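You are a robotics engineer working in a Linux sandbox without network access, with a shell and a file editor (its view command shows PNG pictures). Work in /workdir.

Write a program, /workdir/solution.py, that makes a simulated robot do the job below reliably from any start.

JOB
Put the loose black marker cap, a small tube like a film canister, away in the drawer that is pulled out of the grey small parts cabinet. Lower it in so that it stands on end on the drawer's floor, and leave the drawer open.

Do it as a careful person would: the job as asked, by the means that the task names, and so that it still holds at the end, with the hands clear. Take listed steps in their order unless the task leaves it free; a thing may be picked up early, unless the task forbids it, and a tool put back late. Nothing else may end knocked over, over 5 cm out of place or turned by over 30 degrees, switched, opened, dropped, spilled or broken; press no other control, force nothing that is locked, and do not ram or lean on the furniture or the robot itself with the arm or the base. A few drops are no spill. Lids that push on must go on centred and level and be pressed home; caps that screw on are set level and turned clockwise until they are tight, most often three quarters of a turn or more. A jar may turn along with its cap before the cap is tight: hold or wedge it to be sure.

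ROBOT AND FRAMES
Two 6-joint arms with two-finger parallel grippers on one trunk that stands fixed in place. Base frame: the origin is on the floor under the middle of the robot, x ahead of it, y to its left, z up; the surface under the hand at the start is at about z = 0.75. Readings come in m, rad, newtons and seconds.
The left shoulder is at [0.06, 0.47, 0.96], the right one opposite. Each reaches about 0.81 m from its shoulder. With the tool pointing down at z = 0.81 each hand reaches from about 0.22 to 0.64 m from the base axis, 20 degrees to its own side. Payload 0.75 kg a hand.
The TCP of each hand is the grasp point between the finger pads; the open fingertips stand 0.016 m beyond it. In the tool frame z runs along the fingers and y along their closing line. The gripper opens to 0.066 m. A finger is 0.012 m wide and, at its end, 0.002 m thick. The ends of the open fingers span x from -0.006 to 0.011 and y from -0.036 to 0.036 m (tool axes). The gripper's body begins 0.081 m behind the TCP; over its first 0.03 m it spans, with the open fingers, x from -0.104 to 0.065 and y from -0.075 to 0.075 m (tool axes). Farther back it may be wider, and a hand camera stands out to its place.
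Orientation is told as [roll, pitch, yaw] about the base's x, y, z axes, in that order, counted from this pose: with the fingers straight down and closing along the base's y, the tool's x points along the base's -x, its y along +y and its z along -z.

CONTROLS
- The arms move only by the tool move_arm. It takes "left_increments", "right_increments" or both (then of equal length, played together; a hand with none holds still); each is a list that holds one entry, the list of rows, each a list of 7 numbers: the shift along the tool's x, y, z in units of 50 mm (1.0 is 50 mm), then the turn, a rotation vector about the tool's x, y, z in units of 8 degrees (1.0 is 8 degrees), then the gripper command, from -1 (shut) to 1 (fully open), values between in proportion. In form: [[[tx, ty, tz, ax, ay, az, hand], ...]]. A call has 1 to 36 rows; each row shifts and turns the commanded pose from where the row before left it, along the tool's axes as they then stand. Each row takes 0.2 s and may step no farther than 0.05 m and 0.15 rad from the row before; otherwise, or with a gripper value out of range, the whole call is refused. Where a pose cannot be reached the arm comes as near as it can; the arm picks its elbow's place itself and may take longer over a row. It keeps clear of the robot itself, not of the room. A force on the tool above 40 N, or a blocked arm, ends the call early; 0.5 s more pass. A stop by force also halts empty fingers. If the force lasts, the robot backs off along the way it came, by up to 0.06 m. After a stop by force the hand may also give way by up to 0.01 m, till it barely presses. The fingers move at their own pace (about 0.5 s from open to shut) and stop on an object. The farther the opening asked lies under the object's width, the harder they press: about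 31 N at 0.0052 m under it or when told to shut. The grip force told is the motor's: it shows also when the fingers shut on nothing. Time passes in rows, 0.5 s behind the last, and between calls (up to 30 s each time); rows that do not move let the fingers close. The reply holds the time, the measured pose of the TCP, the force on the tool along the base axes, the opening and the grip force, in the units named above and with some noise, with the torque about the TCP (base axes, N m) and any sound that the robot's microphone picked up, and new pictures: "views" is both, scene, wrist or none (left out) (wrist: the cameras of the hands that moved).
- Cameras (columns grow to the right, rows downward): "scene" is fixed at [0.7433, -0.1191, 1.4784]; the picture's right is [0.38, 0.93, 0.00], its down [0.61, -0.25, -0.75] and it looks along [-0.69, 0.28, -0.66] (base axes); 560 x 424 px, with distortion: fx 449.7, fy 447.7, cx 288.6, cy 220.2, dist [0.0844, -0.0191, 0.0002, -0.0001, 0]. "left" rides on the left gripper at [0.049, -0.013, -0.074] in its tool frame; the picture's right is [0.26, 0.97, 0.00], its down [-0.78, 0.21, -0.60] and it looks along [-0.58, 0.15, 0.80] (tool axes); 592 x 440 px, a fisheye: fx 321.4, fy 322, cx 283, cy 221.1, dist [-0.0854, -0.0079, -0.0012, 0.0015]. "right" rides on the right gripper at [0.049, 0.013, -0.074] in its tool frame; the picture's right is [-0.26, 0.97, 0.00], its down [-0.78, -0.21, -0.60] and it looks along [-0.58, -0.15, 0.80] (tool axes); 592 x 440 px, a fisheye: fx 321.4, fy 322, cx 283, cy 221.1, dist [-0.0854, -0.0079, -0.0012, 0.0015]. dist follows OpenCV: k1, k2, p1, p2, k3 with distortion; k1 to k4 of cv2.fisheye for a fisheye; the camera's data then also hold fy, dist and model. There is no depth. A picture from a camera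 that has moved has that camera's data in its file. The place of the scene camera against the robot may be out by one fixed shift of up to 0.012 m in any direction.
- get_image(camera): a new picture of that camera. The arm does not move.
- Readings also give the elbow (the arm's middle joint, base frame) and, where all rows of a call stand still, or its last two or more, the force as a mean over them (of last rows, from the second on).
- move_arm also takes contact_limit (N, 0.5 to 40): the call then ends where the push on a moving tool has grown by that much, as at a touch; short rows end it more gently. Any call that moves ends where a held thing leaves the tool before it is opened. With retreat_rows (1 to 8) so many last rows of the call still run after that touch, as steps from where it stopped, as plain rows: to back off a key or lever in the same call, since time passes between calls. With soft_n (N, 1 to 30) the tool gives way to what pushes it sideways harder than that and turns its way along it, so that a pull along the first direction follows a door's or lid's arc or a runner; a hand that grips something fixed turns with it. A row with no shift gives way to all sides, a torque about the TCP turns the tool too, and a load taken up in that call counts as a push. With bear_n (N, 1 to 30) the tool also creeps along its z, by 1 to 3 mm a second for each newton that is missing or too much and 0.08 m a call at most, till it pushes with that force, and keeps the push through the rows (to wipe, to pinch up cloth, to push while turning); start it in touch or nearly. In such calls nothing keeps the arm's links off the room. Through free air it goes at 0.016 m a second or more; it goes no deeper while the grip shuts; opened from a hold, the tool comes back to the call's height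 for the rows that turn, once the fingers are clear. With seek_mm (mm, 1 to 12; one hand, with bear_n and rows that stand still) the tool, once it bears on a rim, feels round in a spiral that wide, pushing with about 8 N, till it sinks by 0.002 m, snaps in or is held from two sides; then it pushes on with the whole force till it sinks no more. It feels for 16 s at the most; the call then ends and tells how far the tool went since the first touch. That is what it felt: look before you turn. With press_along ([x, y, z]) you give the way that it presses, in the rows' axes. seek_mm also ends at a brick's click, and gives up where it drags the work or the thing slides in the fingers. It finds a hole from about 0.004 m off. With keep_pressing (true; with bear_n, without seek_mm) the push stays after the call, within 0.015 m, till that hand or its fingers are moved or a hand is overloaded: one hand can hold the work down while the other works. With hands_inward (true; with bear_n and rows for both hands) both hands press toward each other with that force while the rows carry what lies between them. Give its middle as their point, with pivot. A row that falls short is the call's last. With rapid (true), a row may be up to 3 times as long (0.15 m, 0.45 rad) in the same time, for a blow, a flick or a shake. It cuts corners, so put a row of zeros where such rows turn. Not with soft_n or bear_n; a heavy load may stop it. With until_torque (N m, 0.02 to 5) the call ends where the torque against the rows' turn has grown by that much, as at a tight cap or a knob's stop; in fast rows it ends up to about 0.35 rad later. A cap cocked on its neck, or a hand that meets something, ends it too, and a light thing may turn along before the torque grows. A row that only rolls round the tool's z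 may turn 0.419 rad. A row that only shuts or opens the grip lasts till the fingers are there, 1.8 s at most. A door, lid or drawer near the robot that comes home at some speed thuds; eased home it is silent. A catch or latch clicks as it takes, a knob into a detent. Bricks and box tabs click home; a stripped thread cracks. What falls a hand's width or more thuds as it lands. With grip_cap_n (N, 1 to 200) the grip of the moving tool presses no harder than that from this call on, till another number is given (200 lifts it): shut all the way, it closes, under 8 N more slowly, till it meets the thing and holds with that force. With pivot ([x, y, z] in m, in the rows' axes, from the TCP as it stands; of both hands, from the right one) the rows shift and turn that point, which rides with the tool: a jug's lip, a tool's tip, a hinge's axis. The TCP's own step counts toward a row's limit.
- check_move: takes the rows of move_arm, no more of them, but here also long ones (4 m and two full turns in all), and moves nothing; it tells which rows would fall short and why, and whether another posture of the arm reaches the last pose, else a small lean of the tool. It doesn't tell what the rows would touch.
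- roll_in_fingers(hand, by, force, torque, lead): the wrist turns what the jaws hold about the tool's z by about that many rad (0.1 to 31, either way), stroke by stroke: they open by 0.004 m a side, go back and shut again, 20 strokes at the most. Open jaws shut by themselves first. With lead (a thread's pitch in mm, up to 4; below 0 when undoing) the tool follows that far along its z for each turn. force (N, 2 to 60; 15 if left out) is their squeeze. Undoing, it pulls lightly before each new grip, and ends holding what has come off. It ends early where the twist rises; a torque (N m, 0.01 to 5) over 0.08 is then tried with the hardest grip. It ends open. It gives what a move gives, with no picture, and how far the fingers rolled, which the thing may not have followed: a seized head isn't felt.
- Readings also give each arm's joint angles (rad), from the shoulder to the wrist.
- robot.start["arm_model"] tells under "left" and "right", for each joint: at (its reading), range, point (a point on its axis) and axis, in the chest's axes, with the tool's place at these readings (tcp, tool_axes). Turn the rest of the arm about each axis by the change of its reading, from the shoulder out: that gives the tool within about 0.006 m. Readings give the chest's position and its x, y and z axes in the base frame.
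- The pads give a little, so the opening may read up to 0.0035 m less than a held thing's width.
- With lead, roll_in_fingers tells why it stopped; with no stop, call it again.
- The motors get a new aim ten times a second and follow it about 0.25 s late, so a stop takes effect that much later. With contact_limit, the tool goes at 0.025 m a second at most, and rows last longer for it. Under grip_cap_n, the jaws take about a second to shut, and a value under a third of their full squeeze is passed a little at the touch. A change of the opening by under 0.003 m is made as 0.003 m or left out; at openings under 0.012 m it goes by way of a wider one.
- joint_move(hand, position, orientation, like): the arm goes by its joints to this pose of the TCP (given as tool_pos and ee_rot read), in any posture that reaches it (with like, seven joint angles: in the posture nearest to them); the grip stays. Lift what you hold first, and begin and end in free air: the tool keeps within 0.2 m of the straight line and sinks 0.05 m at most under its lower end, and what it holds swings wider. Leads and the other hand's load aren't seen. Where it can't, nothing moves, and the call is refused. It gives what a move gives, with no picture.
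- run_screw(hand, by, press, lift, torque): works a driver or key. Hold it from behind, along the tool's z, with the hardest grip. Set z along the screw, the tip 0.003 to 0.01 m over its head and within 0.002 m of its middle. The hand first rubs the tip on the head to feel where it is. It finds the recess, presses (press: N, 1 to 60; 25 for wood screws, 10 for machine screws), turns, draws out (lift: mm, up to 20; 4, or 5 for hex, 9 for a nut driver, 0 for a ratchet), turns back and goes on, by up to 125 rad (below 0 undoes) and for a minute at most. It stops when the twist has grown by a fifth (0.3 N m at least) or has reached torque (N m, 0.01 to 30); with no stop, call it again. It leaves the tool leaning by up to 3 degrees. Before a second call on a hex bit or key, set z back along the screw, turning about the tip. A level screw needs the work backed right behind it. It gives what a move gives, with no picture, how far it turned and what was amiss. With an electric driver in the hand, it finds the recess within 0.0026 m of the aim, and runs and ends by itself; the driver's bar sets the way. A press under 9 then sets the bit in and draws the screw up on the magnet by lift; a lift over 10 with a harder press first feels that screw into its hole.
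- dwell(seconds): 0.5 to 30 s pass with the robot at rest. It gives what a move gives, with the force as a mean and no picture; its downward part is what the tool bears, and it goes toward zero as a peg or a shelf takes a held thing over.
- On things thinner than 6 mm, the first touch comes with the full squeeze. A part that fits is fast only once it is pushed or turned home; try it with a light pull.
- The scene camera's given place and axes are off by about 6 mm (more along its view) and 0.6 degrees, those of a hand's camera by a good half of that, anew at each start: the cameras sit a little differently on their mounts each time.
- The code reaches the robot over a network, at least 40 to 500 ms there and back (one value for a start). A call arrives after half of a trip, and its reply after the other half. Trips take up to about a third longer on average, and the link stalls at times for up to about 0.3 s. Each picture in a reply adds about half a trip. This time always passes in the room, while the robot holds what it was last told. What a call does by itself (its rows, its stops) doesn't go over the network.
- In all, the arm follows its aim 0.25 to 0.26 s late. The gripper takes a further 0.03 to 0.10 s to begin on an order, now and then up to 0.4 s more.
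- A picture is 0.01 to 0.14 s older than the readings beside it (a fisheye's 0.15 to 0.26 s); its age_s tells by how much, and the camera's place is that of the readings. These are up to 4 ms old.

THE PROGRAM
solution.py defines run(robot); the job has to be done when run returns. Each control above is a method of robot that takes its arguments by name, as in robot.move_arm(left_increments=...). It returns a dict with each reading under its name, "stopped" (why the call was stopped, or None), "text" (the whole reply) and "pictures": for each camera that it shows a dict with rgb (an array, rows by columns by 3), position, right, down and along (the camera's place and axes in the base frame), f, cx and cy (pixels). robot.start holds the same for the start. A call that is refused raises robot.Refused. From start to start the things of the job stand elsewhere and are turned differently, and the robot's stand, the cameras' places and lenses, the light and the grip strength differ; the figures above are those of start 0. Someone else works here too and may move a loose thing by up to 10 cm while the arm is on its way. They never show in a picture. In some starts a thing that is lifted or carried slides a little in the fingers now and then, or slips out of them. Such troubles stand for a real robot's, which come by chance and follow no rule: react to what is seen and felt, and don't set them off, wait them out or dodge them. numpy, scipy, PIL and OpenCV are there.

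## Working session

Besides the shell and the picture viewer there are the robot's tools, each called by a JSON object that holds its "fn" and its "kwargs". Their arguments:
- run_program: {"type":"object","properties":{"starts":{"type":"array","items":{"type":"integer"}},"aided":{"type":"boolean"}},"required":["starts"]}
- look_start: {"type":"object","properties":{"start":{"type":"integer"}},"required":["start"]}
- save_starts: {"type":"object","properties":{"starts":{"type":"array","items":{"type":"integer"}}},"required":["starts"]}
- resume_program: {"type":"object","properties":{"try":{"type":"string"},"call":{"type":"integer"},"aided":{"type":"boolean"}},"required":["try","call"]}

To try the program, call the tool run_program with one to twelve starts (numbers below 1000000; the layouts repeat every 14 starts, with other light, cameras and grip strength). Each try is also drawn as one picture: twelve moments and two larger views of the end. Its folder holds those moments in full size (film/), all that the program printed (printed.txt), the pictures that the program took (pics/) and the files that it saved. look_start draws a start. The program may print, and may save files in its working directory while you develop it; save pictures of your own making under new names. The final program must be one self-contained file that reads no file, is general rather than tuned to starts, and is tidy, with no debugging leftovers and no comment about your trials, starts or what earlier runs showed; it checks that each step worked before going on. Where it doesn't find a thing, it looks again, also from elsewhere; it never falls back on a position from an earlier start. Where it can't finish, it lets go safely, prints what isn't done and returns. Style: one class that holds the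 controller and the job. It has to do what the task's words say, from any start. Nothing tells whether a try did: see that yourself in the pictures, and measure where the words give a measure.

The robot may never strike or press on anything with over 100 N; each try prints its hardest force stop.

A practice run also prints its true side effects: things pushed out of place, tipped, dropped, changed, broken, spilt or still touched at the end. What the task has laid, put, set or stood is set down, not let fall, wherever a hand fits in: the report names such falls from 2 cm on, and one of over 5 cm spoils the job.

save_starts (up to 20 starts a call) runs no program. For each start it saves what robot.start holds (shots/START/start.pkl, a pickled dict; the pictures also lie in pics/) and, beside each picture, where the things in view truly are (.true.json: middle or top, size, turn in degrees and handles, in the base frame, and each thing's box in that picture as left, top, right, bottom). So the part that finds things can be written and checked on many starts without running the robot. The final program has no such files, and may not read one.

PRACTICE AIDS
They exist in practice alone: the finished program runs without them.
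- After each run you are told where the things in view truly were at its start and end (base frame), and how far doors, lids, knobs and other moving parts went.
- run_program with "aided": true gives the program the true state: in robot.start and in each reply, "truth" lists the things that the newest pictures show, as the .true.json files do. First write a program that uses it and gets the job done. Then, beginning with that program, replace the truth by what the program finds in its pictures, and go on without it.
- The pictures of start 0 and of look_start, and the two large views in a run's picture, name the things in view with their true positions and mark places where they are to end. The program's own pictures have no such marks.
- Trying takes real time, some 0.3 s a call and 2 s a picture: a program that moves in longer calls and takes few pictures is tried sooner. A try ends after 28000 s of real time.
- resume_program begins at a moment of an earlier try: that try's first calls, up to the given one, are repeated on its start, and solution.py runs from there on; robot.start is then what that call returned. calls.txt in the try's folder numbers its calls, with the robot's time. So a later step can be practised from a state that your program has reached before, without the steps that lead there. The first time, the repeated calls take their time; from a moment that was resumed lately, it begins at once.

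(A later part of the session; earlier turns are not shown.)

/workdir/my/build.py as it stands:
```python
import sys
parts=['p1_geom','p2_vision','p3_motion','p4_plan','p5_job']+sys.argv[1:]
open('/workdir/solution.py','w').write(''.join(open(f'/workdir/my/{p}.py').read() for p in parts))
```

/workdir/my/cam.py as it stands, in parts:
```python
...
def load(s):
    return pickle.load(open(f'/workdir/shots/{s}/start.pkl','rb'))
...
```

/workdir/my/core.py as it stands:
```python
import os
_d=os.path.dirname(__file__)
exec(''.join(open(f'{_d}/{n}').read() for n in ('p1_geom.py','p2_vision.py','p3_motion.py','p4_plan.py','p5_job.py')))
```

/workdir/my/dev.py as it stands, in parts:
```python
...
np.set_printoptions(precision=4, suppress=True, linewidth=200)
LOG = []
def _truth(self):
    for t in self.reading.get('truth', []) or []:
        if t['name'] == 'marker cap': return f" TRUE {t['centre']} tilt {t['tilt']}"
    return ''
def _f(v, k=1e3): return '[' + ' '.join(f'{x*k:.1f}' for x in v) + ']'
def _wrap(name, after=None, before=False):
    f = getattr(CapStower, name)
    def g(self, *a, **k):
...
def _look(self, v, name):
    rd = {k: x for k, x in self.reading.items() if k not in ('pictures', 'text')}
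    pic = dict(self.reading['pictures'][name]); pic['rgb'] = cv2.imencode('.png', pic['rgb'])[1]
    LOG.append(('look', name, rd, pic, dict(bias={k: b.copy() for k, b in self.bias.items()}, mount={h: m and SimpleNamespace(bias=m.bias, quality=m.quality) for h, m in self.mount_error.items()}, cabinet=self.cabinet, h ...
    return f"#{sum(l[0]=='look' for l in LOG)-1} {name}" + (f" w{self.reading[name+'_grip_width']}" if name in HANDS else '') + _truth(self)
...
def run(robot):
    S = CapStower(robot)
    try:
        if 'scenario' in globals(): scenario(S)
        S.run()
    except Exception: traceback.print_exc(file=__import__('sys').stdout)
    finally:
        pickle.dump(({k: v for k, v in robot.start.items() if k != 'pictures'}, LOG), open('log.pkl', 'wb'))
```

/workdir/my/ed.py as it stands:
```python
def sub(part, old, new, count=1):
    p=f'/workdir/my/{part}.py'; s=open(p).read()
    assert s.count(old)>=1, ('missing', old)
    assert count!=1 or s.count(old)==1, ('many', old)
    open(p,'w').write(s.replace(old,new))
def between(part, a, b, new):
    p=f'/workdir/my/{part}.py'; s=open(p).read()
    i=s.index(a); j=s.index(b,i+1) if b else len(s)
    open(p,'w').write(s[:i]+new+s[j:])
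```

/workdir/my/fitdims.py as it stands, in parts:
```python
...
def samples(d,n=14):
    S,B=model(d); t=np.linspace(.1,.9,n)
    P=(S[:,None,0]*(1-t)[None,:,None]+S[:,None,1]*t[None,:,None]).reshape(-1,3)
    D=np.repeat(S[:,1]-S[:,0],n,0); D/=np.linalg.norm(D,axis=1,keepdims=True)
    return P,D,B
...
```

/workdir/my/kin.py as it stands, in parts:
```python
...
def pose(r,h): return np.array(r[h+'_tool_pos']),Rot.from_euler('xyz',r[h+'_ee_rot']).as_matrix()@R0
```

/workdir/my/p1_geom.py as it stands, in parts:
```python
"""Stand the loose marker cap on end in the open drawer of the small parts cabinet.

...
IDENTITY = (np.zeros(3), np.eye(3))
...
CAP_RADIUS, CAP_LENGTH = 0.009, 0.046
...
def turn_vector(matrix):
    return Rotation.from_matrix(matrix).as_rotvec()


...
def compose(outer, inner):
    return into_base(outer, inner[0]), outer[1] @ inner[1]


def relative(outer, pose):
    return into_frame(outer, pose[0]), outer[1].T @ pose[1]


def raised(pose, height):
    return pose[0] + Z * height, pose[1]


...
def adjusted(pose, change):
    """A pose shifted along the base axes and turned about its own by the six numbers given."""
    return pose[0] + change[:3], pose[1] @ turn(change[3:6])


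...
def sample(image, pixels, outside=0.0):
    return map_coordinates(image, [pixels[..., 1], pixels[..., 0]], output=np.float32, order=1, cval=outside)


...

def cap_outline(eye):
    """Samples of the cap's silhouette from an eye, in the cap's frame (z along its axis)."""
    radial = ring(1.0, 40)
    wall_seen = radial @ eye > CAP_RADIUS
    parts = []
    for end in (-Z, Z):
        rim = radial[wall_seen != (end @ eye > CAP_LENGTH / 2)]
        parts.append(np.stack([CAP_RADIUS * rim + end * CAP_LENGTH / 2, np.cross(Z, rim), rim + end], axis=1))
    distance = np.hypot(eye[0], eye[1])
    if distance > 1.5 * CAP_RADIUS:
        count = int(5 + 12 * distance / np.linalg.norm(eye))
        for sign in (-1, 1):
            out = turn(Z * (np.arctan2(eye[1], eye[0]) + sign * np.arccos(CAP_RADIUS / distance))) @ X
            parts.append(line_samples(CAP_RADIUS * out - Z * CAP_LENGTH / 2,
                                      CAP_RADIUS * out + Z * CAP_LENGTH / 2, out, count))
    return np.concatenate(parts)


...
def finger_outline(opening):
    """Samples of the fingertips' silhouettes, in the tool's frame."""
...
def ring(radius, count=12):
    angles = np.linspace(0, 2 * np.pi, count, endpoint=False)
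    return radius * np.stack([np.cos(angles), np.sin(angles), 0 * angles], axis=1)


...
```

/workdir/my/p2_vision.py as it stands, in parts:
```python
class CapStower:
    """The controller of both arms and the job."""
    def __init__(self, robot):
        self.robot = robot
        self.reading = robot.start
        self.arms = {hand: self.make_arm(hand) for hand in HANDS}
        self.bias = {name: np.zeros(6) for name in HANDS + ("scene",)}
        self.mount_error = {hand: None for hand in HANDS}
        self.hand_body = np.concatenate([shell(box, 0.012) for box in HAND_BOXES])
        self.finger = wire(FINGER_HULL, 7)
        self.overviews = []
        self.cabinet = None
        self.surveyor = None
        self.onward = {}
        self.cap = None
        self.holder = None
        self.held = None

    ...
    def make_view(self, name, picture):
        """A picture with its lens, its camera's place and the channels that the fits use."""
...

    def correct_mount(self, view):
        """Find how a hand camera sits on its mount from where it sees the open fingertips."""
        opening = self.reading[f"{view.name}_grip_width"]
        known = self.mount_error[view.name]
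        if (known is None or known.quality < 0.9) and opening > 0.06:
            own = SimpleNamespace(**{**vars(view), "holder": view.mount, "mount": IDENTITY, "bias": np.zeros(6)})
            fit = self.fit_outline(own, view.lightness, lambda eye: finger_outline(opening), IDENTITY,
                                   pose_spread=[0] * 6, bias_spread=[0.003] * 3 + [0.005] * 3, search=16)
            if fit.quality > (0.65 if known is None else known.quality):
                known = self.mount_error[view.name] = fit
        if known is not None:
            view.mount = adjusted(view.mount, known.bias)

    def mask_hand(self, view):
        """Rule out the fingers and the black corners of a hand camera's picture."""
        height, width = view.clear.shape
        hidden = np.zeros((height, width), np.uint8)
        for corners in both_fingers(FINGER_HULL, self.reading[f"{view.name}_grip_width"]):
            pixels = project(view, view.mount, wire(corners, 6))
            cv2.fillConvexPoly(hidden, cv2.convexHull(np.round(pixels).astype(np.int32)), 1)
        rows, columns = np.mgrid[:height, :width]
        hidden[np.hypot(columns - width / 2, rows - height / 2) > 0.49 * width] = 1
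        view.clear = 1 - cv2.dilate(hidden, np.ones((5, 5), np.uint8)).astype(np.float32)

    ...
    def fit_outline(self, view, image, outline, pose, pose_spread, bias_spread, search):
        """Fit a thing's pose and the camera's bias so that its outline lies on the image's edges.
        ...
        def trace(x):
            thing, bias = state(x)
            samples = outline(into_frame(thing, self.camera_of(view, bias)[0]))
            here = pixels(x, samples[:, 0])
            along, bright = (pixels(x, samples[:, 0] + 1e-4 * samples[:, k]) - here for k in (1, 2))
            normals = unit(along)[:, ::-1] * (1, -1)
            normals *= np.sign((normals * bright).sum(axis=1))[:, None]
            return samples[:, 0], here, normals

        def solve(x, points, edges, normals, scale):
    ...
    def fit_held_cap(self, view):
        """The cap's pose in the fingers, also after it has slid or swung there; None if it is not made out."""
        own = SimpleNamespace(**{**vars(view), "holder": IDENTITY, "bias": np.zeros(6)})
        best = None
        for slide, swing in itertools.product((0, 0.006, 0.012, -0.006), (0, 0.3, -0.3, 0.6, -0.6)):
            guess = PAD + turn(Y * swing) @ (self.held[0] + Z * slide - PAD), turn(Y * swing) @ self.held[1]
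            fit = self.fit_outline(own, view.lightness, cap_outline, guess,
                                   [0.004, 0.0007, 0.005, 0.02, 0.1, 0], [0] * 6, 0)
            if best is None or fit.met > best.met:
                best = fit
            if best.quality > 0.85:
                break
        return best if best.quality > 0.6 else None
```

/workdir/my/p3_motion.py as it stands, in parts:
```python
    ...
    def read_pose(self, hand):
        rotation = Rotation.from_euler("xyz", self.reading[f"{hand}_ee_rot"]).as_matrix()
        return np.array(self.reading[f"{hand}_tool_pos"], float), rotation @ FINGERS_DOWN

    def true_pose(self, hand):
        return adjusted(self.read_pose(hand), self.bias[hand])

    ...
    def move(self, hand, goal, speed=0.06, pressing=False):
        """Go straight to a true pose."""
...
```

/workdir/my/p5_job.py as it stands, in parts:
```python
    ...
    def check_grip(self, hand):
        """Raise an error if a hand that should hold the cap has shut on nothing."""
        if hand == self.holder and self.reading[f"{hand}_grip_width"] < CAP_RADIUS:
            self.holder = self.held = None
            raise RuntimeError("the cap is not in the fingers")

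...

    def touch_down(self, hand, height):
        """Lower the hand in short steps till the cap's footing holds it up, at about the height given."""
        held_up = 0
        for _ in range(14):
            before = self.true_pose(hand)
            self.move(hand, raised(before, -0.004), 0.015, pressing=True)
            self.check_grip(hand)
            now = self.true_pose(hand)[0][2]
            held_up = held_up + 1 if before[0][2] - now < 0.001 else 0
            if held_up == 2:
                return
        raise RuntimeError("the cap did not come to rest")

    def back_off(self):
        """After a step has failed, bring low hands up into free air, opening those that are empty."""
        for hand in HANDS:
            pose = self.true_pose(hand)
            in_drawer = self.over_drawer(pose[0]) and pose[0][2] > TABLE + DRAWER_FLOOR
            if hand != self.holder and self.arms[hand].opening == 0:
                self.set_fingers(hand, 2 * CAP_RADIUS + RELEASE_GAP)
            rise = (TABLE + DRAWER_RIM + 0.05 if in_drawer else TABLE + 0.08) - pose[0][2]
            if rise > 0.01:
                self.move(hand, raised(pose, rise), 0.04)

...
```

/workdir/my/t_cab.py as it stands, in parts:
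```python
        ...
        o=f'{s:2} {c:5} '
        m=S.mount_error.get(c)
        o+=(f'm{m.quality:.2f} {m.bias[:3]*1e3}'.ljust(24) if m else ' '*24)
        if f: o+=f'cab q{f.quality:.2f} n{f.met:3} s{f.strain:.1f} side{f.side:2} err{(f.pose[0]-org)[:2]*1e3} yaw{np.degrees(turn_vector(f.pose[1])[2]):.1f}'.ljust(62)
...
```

```bash
cd /workdir
cat > my/replay.py <<'E'
import sys,pickle,time; sys.path.insert(0,'/workdir/my')
from core import *
from PIL import Image
np.set_printoptions(precision=1,suppress=True,linewidth=200)
def looks(run):
    start,LOG=pickle.load(open(f'/workdir/runs/{run}/log.pkl','rb'))
    return start,[l for l in LOG if l[0]=='look']
def restore(start,l):
    _,name,rd,pic,st=l
    S=CapStower(SimpleNamespace(start=start)); S.reading=rd; S.bias={k:b.copy() for k,b in st['bias'].items()}; S.mount_error=dict(st['mount'])
    S.cabinet,S.held,S.holder=st['cabinet'],st['held'],st['holder']
    pic=dict(pic); pic['rgb']=cv2.imdecode(pic['rgb'],1)
    return S,S.make_view(name,pic),pic['rgb']
def true_cap(l):
    for t in l[2].get('truth',[]) or []:
        if t['name']=='marker cap': return t
def draw(rgb,fit,box=None,k=2,gain=1.0,label=''):
    x0,y0,x1,y1=box or (0,0,rgb.shape[1],rgb.shape[0])
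    im=cv2.resize(np.clip(255*(rgb[y0:y1,x0:x1]/255.)**(1/gain),0,255).astype(np.uint8),None,fx=k,fy=k,interpolation=cv2.INTER_CUBIC)
    if fit is not None:
        for p,s,h in zip(fit.pixels,fit.seen,fit.hits):
            cv2.circle(im,(int(round((p[0]-x0+.5)*k-.5)),int(round((p[1]-y0+.5)*k-.5))),1,(0,255,0) if h else (255,0,0) if s else (90,90,255),-1)
    cv2.putText(im,label,(3,14),0,.45,(255,255,0),1)
    return im
def sheet(ims,cols,out='/workdir/my/z.png'):
    ims=list(ims); ims+=[0*ims[0]]*(-len(ims)%cols)
    Image.fromarray(np.vstack([np.hstack(ims[i:i+cols]) for i in range(0,len(ims),cols)])).save(out)
E
cat > my/t_held.py <<'E'
from replay import *
ims=[]
for run in sys.argv[1:]:
    start,L=looks(run)
    for i,l in enumerate(L):
        if l[4]['holder']!=l[1]: continue
        S,v,rgb=restore(start,l); f=S.fit_held_cap(v)
        ims.append(draw(rgb,f,(205,95,385,275),1.5,1.5,f'{run[4:]}#{i} '+('' if f is None else f'q{f.quality:.2f}')))
sheet(ims,4)
E
python3 my/t_held.py 006_start6 006_start7
```

```text
(no output)
```

View /workdir/my/z.png

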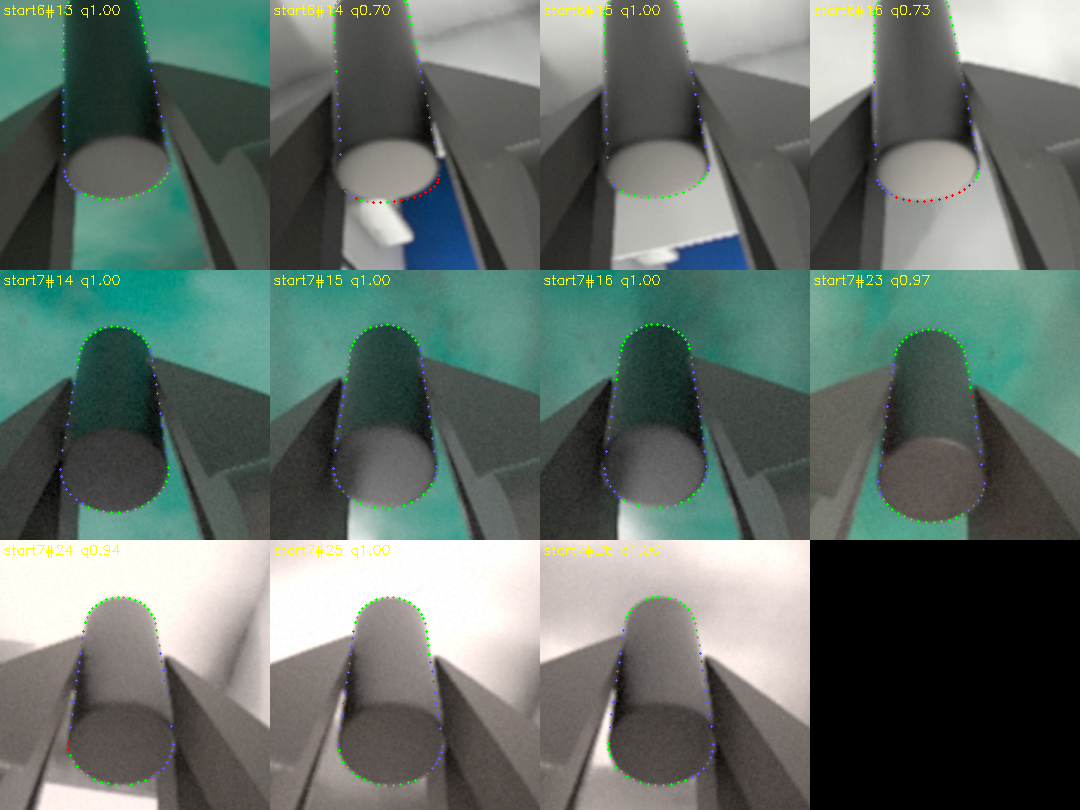

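```bash
cd /workdir && python3 - <<'E'
import sys; sys.path.insert(0,'/workdir/my')
from ed import *
between('p1_geom','def cap_outline','    distance = np.hypot(eye[0]','''def cap_outline(eye, inner_rim=False):
    """Samples of the cap's silhouette from an eye, in the cap's frame (z along its axis).

    The end that faces the eye may shine, so no side of its rim counts as the brighter one.
    """
    radial = ring(1.0, 40)
    wall_seen = radial @ eye > CAP_RADIUS
    parts = []
    for end in (-Z, Z):
        facing = end @ eye > CAP_LENGTH / 2
        rim = radial[(wall_seen != facing) | (facing and inner_rim)]
        parts.append(np.stack([CAP_RADIUS * rim + end * CAP_LENGTH / 2, np.cross(Z, rim),
                               (rim + end) * (not facing)], axis=1))
''')
sub('p2_vision','''            normals *= np.sign((normals * bright).sum(axis=1))[:, None]
            return samples[:, 0], here, normals
''','''            shown = sample(image, here + 3 * normals) - sample(image, here - 3 * normals)
            sense = np.where(samples[:, 2].any(axis=1), (normals * bright).sum(axis=1), shown)
            return samples[:, 0], here, np.where(sense[:, None] < 0, -normals, normals)
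''')
sub('p2_vision','''own, view.lightness, cap_outline, guess,
                                   [0.004, 0.0007, 0.005, 0.02, 0.1, 0]''','''own, view.lightness, lambda eye: cap_outline(eye, True), guess,
                                   [0.003, 0.0007, 0.003, 0.02, 0.04, 0]''')
E
cat > my/t_held2.py <<'E'
from replay import *
import glob,os
for run in sorted(os.path.basename(p) for a in sys.argv[1:] for p in glob.glob(f'/workdir/runs/{a}')):
    start,L=looks(run); held=None
    for i,l in enumerate(L):
        if l[4]['holder']!=l[1]: held=None; continue
        S,v,rgb=restore(start,l)
        if held is not None: S.held=held
        else: print(run,'prior',S.held[0]*1e3,np.degrees(np.arcsin(S.held[1][0,2])).round(1))
        f=S.fit_held_cap(v); t=true_cap(l)
        if f is None: print('  None'); continue
        held=f.pose; w=compose(S.true_pose(v.name),f.pose)
        print(f'   #{i} q{f.quality:.2f} n{f.met}',f.pose[0]*1e3,np.degrees(np.arcsin(f.pose[1][0,2])).round(1),'tilt',np.degrees(np.arccos(abs(w[1][2,2]))).round(1),t and t['tilt'],'dz',t and round((w[0][2]-t['centre'][2])*1e3,1))
E
python3 my/t_held2.py '006_start[3467]'; grep -h fit_cap runs/006*/printed.txt | grep -oE 'q[01]\.[0-9]+|None' | sort | uniq -c
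```

```text
006_start3 prior [ 6.6  0.  16.4] -20.0
   #13 q0.96 n54 [ 6.3 -0.7 16.6] -20.5 tilt 0.8 0 dz 0.1
   #14 q0.83 n49 [ 5.4 -1.1 19.5] -22.8 tilt 4.6 2 dz -6.2
   #15 q0.93 n53 [ 6.6 -0.7 16.8] -21.3 tilt 1.3 1 dz 0.2
   #16 q0.93 n55 [ 6.6 -1.1 16.9] -21.6 tilt 1.8 0 dz 0.1
006_start4 prior [ 7.4  0.  17.3] -29.5
   #12 q1.00 n59 [ 6.7  0.  17.7] -30.4 tilt 1.6 1 dz -0.6
   #13 q0.86 n51 [ 5.7 -0.4 19.5] -32.0 tilt 3.0 1 dz -2.2
   #14 q0.95 n55 [ 6.9  0.3 16.6] -30.1 tilt 0.4 1 dz 0.3
006_start4 prior [ 3.9  0.  10.7] -9.9
   #22 q0.87 n52 [ 3.   1.8 11.9] -10.6 tilt 0.6 0 dz -1.2
   #23 q0.88 n44 [ 2.1  0.4 11.9] -10.9 tilt 1.4 1 dz -1.5
   #24 q0.87 n45 [ 2.1  0.7 12.8] -12.1 tilt 0.6 3 dz -0.8
   #25 q0.84 n43 [ 2.6  0.7 11.9] -11.6 tilt 1.2 1 dz -0.0
006_start6 prior [ 6.3 -0.  16. ] -20.1
   #13 q0.98 n55 [ 6.2 -0.5 16.9] -20.8 tilt 0.9 0 dz -0.9
   #14 q0.95 n55 [ 5.5 -0.7 17.5] -21.7 tilt 2.8 3 dz -0.4
   #15 q0.89 n51 [ 5.  -0.6 18.5] -22.2 tilt 5.6 8 dz -1.1
   #16 q0.87 n48 [ 5.6 -0.3 17.6] -21.8 tilt 0.9 3 dz -1.6
006_start7 prior [ 2.6 -0.  10.4] 0.3
   #14 q0.89 n40 [ 2.6 -0.4 10.2] 1.0 tilt 0.8 0 dz -0.0
   #15 q0.93 n42 [ 0.5  0.5 13.7] -1.4 tilt 2.2 2 dz -2.7
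   #16 q0.91 n41 [ 0.5  0.6 14.3] -1.8 tilt 0.6 3 dz -4.2
006_start7 prior [ 3.8 -0.  10.8] -0.6
   #23 q0.93 n40 [ 3.9 -1.2 10.8] -0.1 tilt 0.1 0 dz -0.5
   #24 q0.89 n40 [ 2.8  0.1 13. ] 0.1 tilt 2.1 1 dz 0.1
   #25 q0.89 n40 [ 2.7 -0.1 13.1] -0.1 tilt 0.8 1 dz -0.4
   #26 q0.89 n40 [ 2.5  0.4 13.3] -0.4 tilt 1.2 2 dz -0.4
      2 q0.90
      1 q0.91
      1 q0.92
      2 q0.93
      1 q0.94
      1 q0.96
      3 q0.97
      5 q0.98
     27 q1.00
```

```bash
cd /workdir && cat > my/t_m.py <<'E'
from replay import *
np.set_printoptions(precision=2)
start,L=looks(sys.argv[1])
for i,l in enumerate(L):
    if l[1]=='scene': continue
    S,v,rgb=restore(start,l); pic=l[3]
    axes=np.array([pic["right"], pic["down"], pic["along"]], float).T
    m=relative(S.read_pose(l[1]),(np.array(pic['position']),Rotation.from_matrix(axes).as_matrix()))
    print(i,l[1],l[2]['time'],m[0]*1e3,np.degrees(turn_vector(m[1])),pic.get('age_s'),l[4]['holder'],l[4]['mount'][l[1]].quality.round(2),l[4]['mount'][l[1]].bias[:3]*1e3)
print(l[2].keys(),pic.keys(),pic['position'],l[2]['left_tool_pos'])
E
python3 my/t_m.py 006_start7; sed -n 1,12p runs/006_start7/calls.txt | cut -c1-150
```

```text
1 left 0.0 [ 48.49 -11.69 -73.64] [-31.22 -24.02  72.34] 0.191 None 0.93 [ 2.64 -1.34  0.05]
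2 right 0.0 [ 49.5   12.38 -74.5 ] [-25.71 -33.27 100.75] 0.223 None 0.86 [ 1.13  0.52 -1.68]
3 left 10.6 [ 49.46 -12.24 -73.55] [-31.19 -23.91  72.33] 0.192 None 0.93 [ 2.64 -1.34  0.05]
5 left 10.6 [ 49.46 -12.24 -73.55] [-31.2  -23.92  72.33] 0.173 None 0.93 [ 2.64 -1.34  0.05]
6 right 10.6 [ 49.27  12.2  -74.35] [-25.64 -33.39 100.76] 0.208 None 0.86 [ 1.13  0.52 -1.68]
7 right 27.8 [ 49.4   12.91 -74.23] [-25.76 -33.43 100.76] 0.233 None 1.0 [ 1.2   0.11 -2.01]
8 right 31.2 [ 49.5   12.71 -74.07] [-25.73 -33.43 100.81] 0.214 None 1.0 [ 1.2   0.11 -2.01]
9 right 33.4 [ 49.38  12.74 -74.37] [-25.7  -33.33 100.8 ] 0.227 None 1.0 [ 1.2   0.11 -2.01]
10 right 35.1 [ 49.32  12.68 -74.  ] [-25.71 -33.31 100.78] 0.228 None 1.0 [ 1.2   0.11 -2.01]
11 right 37.0 [ 49.26  12.64 -74.6 ] [-25.69 -33.27 100.72] 0.231 None 1.0 [ 1.2   0.11 -2.01]
12 right 41.5 [ 49.35  12.76 -74.13] [-25.75 -33.43 100.71] 0.224 None 1.0 [ 1.2   0.11 -2.01]
13 right 45.8 [ 49.61  12.73 -74.8 ] [-25.78 -33.4  100.75] 0.216 None 1.0 [ 1.2   0.11 -2.01]
14 right 51.3 [ 49.6   12.66 -74.08] [-25.73 -33.4  100.76] 0.209 right 1.0 [ 1.2   0.11 -2.01]
15 right 67.9 [ 49.2   13.86 -74.26] [-25.71 -33.41 100.67] 0.228 right 1.0 [ 1.2   0.11 -2.01]
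16 right 71.1 [ 49.04  13.92 -74.06] [-25.61 -33.27 100.79] 0.207 right 1.0 [ 1.2   0.11 -2.01]
17 right 90.3 [ 49.31  13.07 -74.23] [-25.61 -33.38 100.7 ] 0.224 None 1.0 [ 1.2   0.11 -2.01]
18 left 108.0 [ 49.55 -12.21 -73.39] [-31.18 -23.98  72.42] 0.184 None 0.93 [ 2.64 -1.34  0.05]
19 left 114.5 [ 49.93 -12.65 -73.45] [-31.22 -24.05  72.41] 0.18 None 0.93 [ 2.64 -1.34  0.05]
20 left 116.6 [ 49.81 -12.71 -73.25] [-31.17 -24.01  72.4 ] 0.169 None 0.93 [ 2.64 -1.34  0.05]
21 left 118.6 [ 49.67 -12.78 -73.48] [-31.14 -23.97  72.39] 0.172 None 0.93 [ 2.64 -1.34  0.05]
22 left 120.5 [ 49.73 -12.86 -73.58] [-31.14 -23.91  72.37] 0.174 None 0.93 [ 2.64 -1.34  0.05]
23 left 126.0 [ 49.65 -13.13 -73.61] [-31.17 -23.98  72.36] 0.167 left 0.93 [ 2.64 -1.34  0.05]
24 left 132.8 [ 48.65 -11.69 -73.39] [-31.16 -23.97  72.38] 0.197 left 0.93 [ 2.64 -1.34  0.05]
25 left 138.4 [ 48.83 -12.15 -73.56] [-31.26 -23.89  72.35] 0.193 left 0.93 [ 2.64 -1.34  0.05]
26 left 140.5 [ 48.58 -11.46 -73.41] [-31.12 -23.99  72.38] 0.196 left 0.93 [ 2.64 -1.34  0.05]
27 left 158.8 [ 49.36 -11.83 -73.29] [-31.11 -23.96  72.43] 0.19 None 0.93 [ 2.64 -1.34  0.05]
dict_keys(['stopped', 'time', 'left_tool_pos', 'left_ee_rot', 'left_ft_force', 'left_mean force', 'left_moment', 'left_grip_width', 'left_finger_force', 'left_joint angles', 'left_elbow', 'right_tool_pos', 'right_ee_rot', 'right_ft_force', 'right_mean force', 'right_moment', 'right_grip_width', 'right_finger_force', 'right_joint angles', 'right_elbow', "left joints allow a turn about the tool's z of", 'chest position', 'chest axes', 'truth', 'taken']) dict_keys(['position', 'right', 'down', 'along', 'f', 'cx', 'cy', 'fy', 'dist', 'model', 'age_s', 'rgb']) [0.33 0.17 1.08] [0.3748, 0.1405, 1.0053]
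1 0.1 s get_image
2 0.2 s get_image
3 0.4 s get_image
4 2.6 s joint_move
5 6.4 s move_arm
6 7.4 s joint_move
7 10.6 s move_arm
8 10.7 s get_image
9 10.9 s get_image
10 11.1 s get_image
11 11.2 s get_image
12 16.7 s move_arm
```

```bash
cd /workdir && python3 - <<'E'
import sys; sys.path.insert(0,'/workdir/my')
from ed import *
between('p2_vision','    def correct_mount','    def mask_hand','''    def correct_mount(self, view):
        """Find how a hand camera sits on its mount from where it sees the open fingertips."""
        opening = self.reading[f"{view.name}_grip_width"]
        known = self.mounts[view.name]
        if (known is None or known.quality < 0.9) and opening > 0.06:
            own = SimpleNamespace(**{**vars(view), "holder": view.mount, "mount": IDENTITY, "bias": np.zeros(6)})
            fit = self.fit_outline(own, view.lightness, lambda eye: finger_outline(opening), IDENTITY,
                                   pose_spread=[0] * 6, bias_spread=[0.003] * 3 + [0.005] * 3, search=16)
            if fit.quality > (0.65 if known is None else known.quality):
                known = SimpleNamespace(pose=adjusted(view.mount, fit.bias), quality=fit.quality)
        if known is not None:
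            self.mounts[view.name], view.mount = known, known.pose

''')
sub('p2_vision','self.mount_error = ','self.mounts = ')
sub('dev','mount={h: m and SimpleNamespace(bias=m.bias, quality=m.quality) for h, m in self.mount_error.items()}','mount=dict(self.mounts)')
sub('replay','S.mount_error=dict','S.mounts=dict')
sub('t_cab','m=S.mount_error.get(c)','m=S.mounts.get(c)')
sub('t_cab',' {m.bias[:3]*1e3}','')
sub('dev','LOG = []\n','''LOG = []
import builtins
_LOGF = open('log.txt', 'w')
def print(*a, **k):
    builtins.print(*a, file=_LOGF, flush=True)
    t = ' '.join(map(str, a))
    if t.startswith(('Trying', 'Not done', 'The cap', 'Traceback', '!')): builtins.print(t[-500:])
''')
sub('dev',"traceback.print_exc(file=__import__('sys').stdout)","print(traceback.format_exc())")
between('p5_job','    def touch_down','    def back_off','''    def touch_down(self, hand, expected):
        """Lower the hand in short steps till the cap's footing holds it up, near an expected height."""
        held_up = 0
        for _ in range(14):
            before = self.true_pose(hand)
            self.move(hand, raised(before, -0.004), 0.015, pressing=True)
            self.check_grip(hand)
            height = self.true_pose(hand)[0][2]
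            held_up = held_up + 1 if before[0][2] - height < 0.001 else 0
            if held_up and height - expected < 0.002 or held_up == 2 and height - expected < 0.01:
                return
            if held_up == 3:
                break
        raise RuntimeError("the cap did not come to rest")

''')
E
python3 my/build.py dev
```

```text
(no output)
```

{"fn": "run_program", "kwargs": {"starts": [8,9,10,11,12,13,15,16], "aided": true}}

```text
start 8: the program ran to its end; ended at 165 s after 81 calls; force stops 0; side effects: none; picture: runs/007_start8/film.png
truly, at the start (base frame, m): marker cap middle [0.37, -0.122, 0.773], turned 90.0 degrees; upper right parts drawer middle [0.371, 0.114, 0.865], slid to 0.13 (shut 0.0, open 0.14); white thermo-hygrometer middle [0.55, 0.253, 0.96], turned 132.0 degrees; upper left parts drawer middle [0.501, 0.262, 0.865], slid to 0.0 (shut 0.0, open 0.14); grey small parts cabinet middle [0.51, 0.188, 0.837], turned 90.0 degrees; lower right parts drawer middle [0.501, 0.114, 0.78], slid to 0.0 (shut 0.0, open 0.14); lower left parts drawer middle [0.501, 0.262, 0.78], slid to 0.0 (shut 0.0, open 0.14)
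truly, at the end (base frame, m): marker cap middle [0.349, 0.105, 0.868], turned 37.0 degrees; upper right parts drawer middle [0.374, 0.114, 0.865], slid to 0.1276 (shut 0.0, open 0.14); blue crate middle [0.42, 0.548, 0.852], turned 90.0 degrees; white thermo-hygrometer middle [0.55, 0.253, 0.96], turned 132.0 degrees; upper left parts drawer middle [0.501, 0.262, 0.865], slid to 0.0 (shut 0.0, open 0.14); dark red crate middle [0.52, -0.58, 0.86], turned 90.0 degrees; lower left parts drawer middle [0.501, 0.262, 0.78], slid to 0.0 (shut 0.0, open 0.14); grey small parts cabinet middle [0.51, 0.188, 0.837], turned 90.0 degrees
truly, parts that move: upper right parts drawer slides from 0 (shut) to 140 (open) mm: 130 at the start, 127.6 to 130 on the way, 127.6 at the end; upper left parts drawer slides from 0 (shut) to 140 (open) mm: 0 at the start, 0 to 0 on the way, 0 at the end; lower right parts drawer slides from 0 (shut) to 140 (open) mm: 0 at the start, 0 to 0 on the way, 0 at the end; lower left parts drawer slides from 0 (shut) to 140 (open) mm: 0 at the start, 0 to 0 on the way, 0 at the end
The cap stands in the open drawer.

start 9: the program ran to its end; ended at 173 s after 87 calls; force stops 0; side effects: none; picture: runs/007_start9/film.png
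truly, at the start (base frame, m): marker cap middle [0.455, -0.11, 0.773], turned 90.0 degrees; upper right parts drawer middle [0.456, 0.126, 0.865], slid to 0.13 (shut 0.0, open 0.14); white thermo-hygrometer middle [0.635, 0.265, 0.96], turned 132.0 degrees; upper left parts drawer middle [0.586, 0.274, 0.865], slid to 0.0 (shut 0.0, open 0.14); grey small parts cabinet middle [0.595, 0.2, 0.837], turned 90.0 degrees
truly, at the end (base frame, m): marker cap middle [0.423, 0.127, 0.868], turned -126.0 degrees; upper right parts drawer middle [0.46, 0.126, 0.865], slid to 0.1266 (shut 0.0, open 0.14); dark red crate middle [0.52, -0.53, 0.86], turned 90.0 degrees; blue crate middle [0.505, 0.56, 0.852], turned 90.0 degrees; white thermo-hygrometer middle [0.635, 0.265, 0.96], turned 132.0 degrees; upper left parts drawer middle [0.586, 0.274, 0.865], slid to 0.0 (shut 0.0, open 0.14)
truly, parts that move: upper right parts drawer slides from 0 (shut) to 140 (open) mm: 130 at the start, 126.6 to 130 on the way, 126.6 at the end; upper left parts drawer slides from 0 (shut) to 140 (open) mm: 0 at the start, 0 to 0 on the way, 0 at the end; lower left parts drawer slides from 0 (shut) to 140 (open) mm: 0 at the start, 0 to 0 on the way, 0 at the end; lower right parts drawer slides from 0 (shut) to 140 (open) mm: 0 at the start, 0 to 0 on the way, 0 at the end
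The cap stands in the open drawer.

start 10: the program ran to its end; ended at 81 s after 48 calls; force stops 0; side effects: none; picture: runs/007_start10/film.png
truly, at the start (base frame, m): marker cap middle [0.37, -0.002, 0.773], turned 90.0 degrees; upper right parts drawer middle [0.371, 0.234, 0.865], slid to 0.13 (shut 0.0, open 0.14); white thermo-hygrometer middle [0.55, 0.373, 0.96], turned 132.0 degrees; dark red crate middle [0.52, -0.58, 0.86], turned 90.0 degrees; upper left parts drawer middle [0.501, 0.382, 0.865], slid to 0.0 (shut 0.0, open 0.14); grey small parts cabinet middle [0.51, 0.308, 0.837], turned 90.0 degrees; lower right parts drawer middle [0.501, 0.234, 0.78], slid to 0.0 (shut 0.0, open 0.14)
truly, at the end (base frame, m): marker cap middle [0.339, 0.233, 0.868], turned 145.0 degrees; upper right parts drawer middle [0.376, 0.234, 0.865], slid to 0.1257 (shut 0.0, open 0.14); white thermo-hygrometer middle [0.55, 0.373, 0.96], turned 132.0 degrees; upper left parts drawer middle [0.501, 0.382, 0.865], slid to 0.0 (shut 0.0, open 0.14); grey small parts cabinet middle [0.51, 0.308, 0.837], turned 90.0 degrees; dark red crate middle [0.52, -0.58, 0.86], turned 90.0 degrees; lower left parts drawer middle [0.501, 0.382, 0.78], slid to 0.0 (shut 0.0, open 0.14); blue crate middle [0.42, 0.668, 0.852], turned 90.0 degrees; lower right parts drawer middle [0.501, 0.234, 0.78], slid to 0.0 (shut 0.0, open 0.14)
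truly, parts that move: upper right parts drawer slides from 0 (shut) to 140 (open) mm: 130 at the start, 125.7 to 130 on the way, 125.7 at the end; upper left parts drawer slides from 0 (shut) to 140 (open) mm: 0 at the start, 0 to 0 on the way, 0 at the end; lower right parts drawer slides from 0 (shut) to 140 (open) mm: 0 at the start, 0 to 0 on the way, 0 at the end; lower left parts drawer slides from 0 (shut) to 140 (open) mm: 0 at the start, 0 to 0 on the way, 0 at the end
The cap stands in the open drawer.

start 11: the program ran to its end; ended at 147 s after 81 calls; force stops 0; side effects: none; picture: runs/007_start11/film.png
truly, at the start (base frame, m): marker cap middle [0.503, -0.11, 0.773], turned 90.0 degrees; upper right parts drawer middle [0.504, 0.126, 0.865], slid to 0.13 (shut 0.0, open 0.14); white thermo-hygrometer middle [0.683, 0.265, 0.96], turned 132.0 degrees; upper left parts drawer middle [0.634, 0.274, 0.865], slid to 0.0 (shut 0.0, open 0.14); grey small parts cabinet middle [0.643, 0.2, 0.837], turned 90.0 degrees
truly, at the end (base frame, m): marker cap middle [0.469, 0.127, 0.868], turned 179.0 degrees; upper right parts drawer middle [0.509, 0.126, 0.865], slid to 0.1254 (shut 0.0, open 0.14); dark red crate middle [0.52, -0.53, 0.86], turned 90.0 degrees; blue crate middle [0.553, 0.56, 0.852], turned 90.0 degrees; white thermo-hygrometer middle [0.683, 0.265, 0.96], turned 132.0 degrees; upper left parts drawer middle [0.634, 0.274, 0.865], slid to 0.0 (shut 0.0, open 0.14)
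truly, parts that move: upper right parts drawer slides from 0 (shut) to 140 (open) mm: 130 at the start, 125.4 to 130.4 on the way, 125.4 at the end; upper left parts drawer slides from 0 (shut) to 140 (open) mm: 0 at the start, 0 to 0 on the way, 0 at the end; lower left parts drawer slides from 0 (shut) to 140 (open) mm: 0 at the start, 0 to 0 on the way, 0 at the end; lower right parts drawer slides from 0 (shut) to 140 (open) mm: 0 at the start, 0 to 0 on the way, 0 at the end
The cap stands in the open drawer.

start 12: the program ran to its end; ended at 152 s after 80 calls; force stops 0; side effects: none; picture: runs/007_start12/film.png
truly, at the start (base frame, m): marker cap middle [0.433, -0.11, 0.773], turned 90.0 degrees; upper right parts drawer middle [0.434, 0.126, 0.865], slid to 0.13 (shut 0.0, open 0.14); white thermo-hygrometer middle [0.613, 0.265, 0.96], turned 132.0 degrees; upper left parts drawer middle [0.564, 0.274, 0.865], slid to 0.0 (shut 0.0, open 0.14); grey small parts cabinet middle [0.573, 0.2, 0.837], turned 90.0 degrees
truly, at the end (base frame, m): marker cap middle [0.41, 0.127, 0.868], turned 99.0 degrees; upper right parts drawer middle [0.438, 0.126, 0.865], slid to 0.1266 (shut 0.0, open 0.14); blue crate middle [0.483, 0.56, 0.852], turned 90.0 degrees; white thermo-hygrometer middle [0.613, 0.265, 0.96], turned 132.0 degrees; upper left parts drawer middle [0.564, 0.274, 0.865], slid to 0.0 (shut 0.0, open 0.14); dark red crate middle [0.62, -0.53, 0.86], turned 90.0 degrees; lower left parts drawer middle [0.564, 0.274, 0.78], slid to 0.0 (shut 0.0, open 0.14); grey small parts cabinet middle [0.573, 0.2, 0.837], turned 90.0 degrees
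truly, parts that move: upper right parts drawer slides from 0 (shut) to 140 (open) mm: 130 at the start, 126.6 to 130 on the way, 126.6 at the end; upper left parts drawer slides from 0 (shut) to 140 (open) mm: 0 at the start, 0 to 0 on the way, 0 at the end; lower left parts drawer slides from 0 (shut) to 140 (open) mm: 0 at the start, 0 to 0 on the way, 0 at the end; lower right parts drawer slides from 0 (shut) to 140 (open) mm: 0 at the start, 0 to 0 on the way, 0 at the end
The cap stands in the open drawer.

start 13: the program ran to its end; ended at 174 s after 78 calls; force stops 0; side effects: none; picture: runs/007_start13/film.png
truly, at the start (base frame, m): marker cap middle [0.39, -0.11, 0.773], turned 90.0 degrees; upper right parts drawer middle [0.391, 0.126, 0.865], slid to 0.13 (shut 0.0, open 0.14); white thermo-hygrometer middle [0.57, 0.265, 0.96], turned 132.0 degrees; upper left parts drawer middle [0.521, 0.274, 0.865], slid to 0.0 (shut 0.0, open 0.14); grey small parts cabinet middle [0.53, 0.2, 0.837], turned 90.0 degrees; lower right parts drawer middle [0.521, 0.126, 0.78], slid to 0.0 (shut 0.0, open 0.14); lower left parts drawer middle [0.521, 0.274, 0.78], slid to 0.0 (shut 0.0, open 0.14)
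truly, at the end (base frame, m): marker cap middle [0.367, 0.139, 0.868], turned 55.0 degrees; upper right parts drawer middle [0.393, 0.126, 0.865], slid to 0.128 (shut 0.0, open 0.14); white thermo-hygrometer middle [0.57, 0.265, 0.96], turned 132.0 degrees; blue crate middle [0.44, 0.56, 0.852], turned 90.0 degrees; upper left parts drawer middle [0.521, 0.274, 0.865], slid to 0.0 (shut 0.0, open 0.14); dark red crate middle [0.57, -0.53, 0.86], turned 90.0 degrees; grey small parts cabinet middle [0.53, 0.2, 0.837], turned 90.0 degrees; lower left parts drawer middle [0.521, 0.274, 0.78], slid to 0.0 (shut 0.0, open 0.14)
truly, parts that move: upper right parts drawer slides from 0 (shut) to 140 (open) mm: 130 at the start, 128 to 130.5 on the way, 128 at the end; upper left parts drawer slides from 0 (shut) to 140 (open) mm: 0 at the start, 0 to 0 on the way, 0 at the end; lower right parts drawer slides from 0 (shut) to 140 (open) mm: 0 at the start, 0 to 0 on the way, 0 at the end; lower left parts drawer slides from 0 (shut) to 140 (open) mm: 0 at the start, 0 to 0 on the way, 0 at the end
The cap stands in the open drawer.

start 15: the program ran to its end; ended at 172 s after 92 calls; force stops 0; side effects: none; picture: runs/007_start15/film.png
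truly, at the start (base frame, m): marker cap middle [0.469, -0.06, 0.773], turned 90.0 degrees; upper right parts drawer middle [0.47, 0.176, 0.865], slid to 0.13 (shut 0.0, open 0.14); white thermo-hygrometer middle [0.649, 0.315, 0.96], turned 132.0 degrees; upper left parts drawer middle [0.6, 0.324, 0.865], slid to 0.0 (shut 0.0, open 0.14); grey small parts cabinet middle [0.609, 0.25, 0.837], turned 90.0 degrees; lower left parts drawer middle [0.6, 0.324, 0.78], slid to 0.0 (shut 0.0, open 0.14)
truly, at the end (base frame, m): marker cap middle [0.436, 0.172, 0.868], turned -168.0 degrees; upper right parts drawer middle [0.472, 0.176, 0.865], slid to 0.1282 (shut 0.0, open 0.14); dark red crate middle [0.57, -0.48, 0.86], turned 90.0 degrees; white thermo-hygrometer middle [0.649, 0.315, 0.96], turned 132.0 degrees; upper left parts drawer middle [0.6, 0.324, 0.865], slid to 0.0 (shut 0.0, open 0.14); blue crate middle [0.519, 0.61, 0.852], turned 90.0 degrees
truly, parts that move: upper right parts drawer slides from 0 (shut) to 140 (open) mm: 130 at the start, 128.2 to 130 on the way, 128.2 at the end; upper left parts drawer slides from 0 (shut) to 140 (open) mm: 0 at the start, 0 to 0 on the way, 0 at the end; lower left parts drawer slides from 0 (shut) to 140 (open) mm: 0 at the start, 0 to 0 on the way, 0 at the end; lower right parts drawer slides from 0 (shut) to 140 (open) mm: 0 at the start, 0 to 0 on the way, 0 at the end
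The cap stands in the open drawer.

start 16: the program ran to its end; ended at 87 s after 49 calls; force stops 0; side effects: none; picture: runs/007_start16/film.png
truly, at the start (base frame, m): marker cap middle [0.37, -0.04, 0.773], turned 90.0 degrees; upper right parts drawer middle [0.371, 0.196, 0.865], slid to 0.13 (shut 0.0, open 0.14); white thermo-hygrometer middle [0.55, 0.335, 0.96], turned 132.0 degrees; upper left parts drawer middle [0.501, 0.344, 0.865], slid to 0.0 (shut 0.0, open 0.14); grey small parts cabinet middle [0.51, 0.27, 0.837], turned 90.0 degrees; lower left parts drawer middle [0.501, 0.344, 0.78], slid to 0.0 (shut 0.0, open 0.14); lower right parts drawer middle [0.501, 0.196, 0.78], slid to 0.0 (shut 0.0, open 0.14)
truly, at the end (base frame, m): marker cap middle [0.347, 0.191, 0.868], turned 145.0 degrees; upper right parts drawer middle [0.376, 0.196, 0.865], slid to 0.1252 (shut 0.0, open 0.14); white thermo-hygrometer middle [0.55, 0.335, 0.96], turned 132.0 degrees; upper left parts drawer middle [0.501, 0.344, 0.865], slid to 0.0 (shut 0.0, open 0.14); dark red crate middle [0.52, -0.53, 0.86], turned 90.0 degrees; blue crate middle [0.42, 0.63, 0.852], turned 90.0 degrees; grey small parts cabinet middle [0.51, 0.27, 0.837], turned 90.0 degrees; lower left parts drawer middle [0.501, 0.344, 0.78], slid to 0.0 (shut 0.0, open 0.14); lower right parts drawer middle [0.501, 0.196, 0.78], slid to 0.0 (shut 0.0, open 0.14)
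truly, parts that move: upper right parts drawer slides from 0 (shut) to 140 (open) mm: 130 at the start, 125.2 to 130 on the way, 125.2 at the end; upper left parts drawer slides from 0 (shut) to 140 (open) mm: 0 at the start, 0 to 0 on the way, 0 at the end; lower left parts drawer slides from 0 (shut) to 140 (open) mm: 0 at the start, 0 to 0 on the way, 0 at the end; lower right parts drawer slides from 0 (shut) to 140 (open) mm: 0 at the start, 0 to 0 on the way, 0 at the end
The cap stands in the open drawer.
```

```bash
cd /workdir
cat > my/summ.sh <<'E'
#!/bin/bash
# key lines of logs
for d in runs/$1; do echo "== $d"; grep -E "${2:-Trying|fit_held|touch_down|track_cabinet: False|SOUND|Not done}" $d/log.txt | sed -E 's/ world.*//; s/ rot\[[^]]*\]//; s/ \([0-9.]+s\)$//' | cut -c1-${3:-130}; done
E
chmod +x my/summ.sh; my/summ.sh '007*' 'Trying|touch_down|False q|SOUND|held_cap: (None|q0.[67])' 90
```

```text
== runs/007_start10
67   touch_down: ended 0.7 mm over expected TRUE [0.338, 0.234, 0.869] tilt 2
== runs/007_start11
68   touch_down: ended 0.8 mm over expected TRUE [0.295, 0.009, 0.773] tilt 3
123   fit_held_cap: q0.77 n34 s0.6 c[4.3 0.1 12.0] axis[-4.1 -0.0 -57.1]
130   touch_down: ended 2.6 mm over expected TRUE [0.469, 0.127, 0.869] tilt 1
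== runs/007_start12
66   touch_down: ended 1.0 mm over expected TRUE [0.333, -0.065, 0.775] tilt 1
110   fit_held_cap: None
116   fit_held_cap: None
122   fit_held_cap: None
124   fit_held_cap: None
133   touch_down: ended 0.5 mm over expected TRUE [0.409, 0.127, 0.869] tilt 1
== runs/007_start13
80   touch_down: ended -1.4 mm over expected TRUE [0.3, -0.054, 0.773] tilt 3
154   touch_down: ended -0.1 mm over expected TRUE [0.367, 0.14, 0.869] tilt 2
== runs/007_start15
76   touch_down: ended 4.3 mm over expected TRUE [0.306, 0.004, 0.779] tilt 4
154   touch_down: ended 2.0 mm over expected TRUE [0.436, 0.172, 0.869] tilt 1
== runs/007_start16
70   touch_down: ended 2.2 mm over expected TRUE [0.346, 0.191, 0.869] tilt 3
== runs/007_start8
71   touch_down: ended 1.3 mm over expected TRUE [0.269, -0.054, 0.773] tilt 3
147   touch_down: ended -1.0 mm over expected TRUE [0.348, 0.105, 0.869] tilt 2
== runs/007_start9
74   touch_down: ended 0.4 mm over expected TRUE [0.279, -0.004, 0.775] tilt 5
154   touch_down: ended 1.2 mm over expected TRUE [0.422, 0.127, 0.869] tilt 0
```

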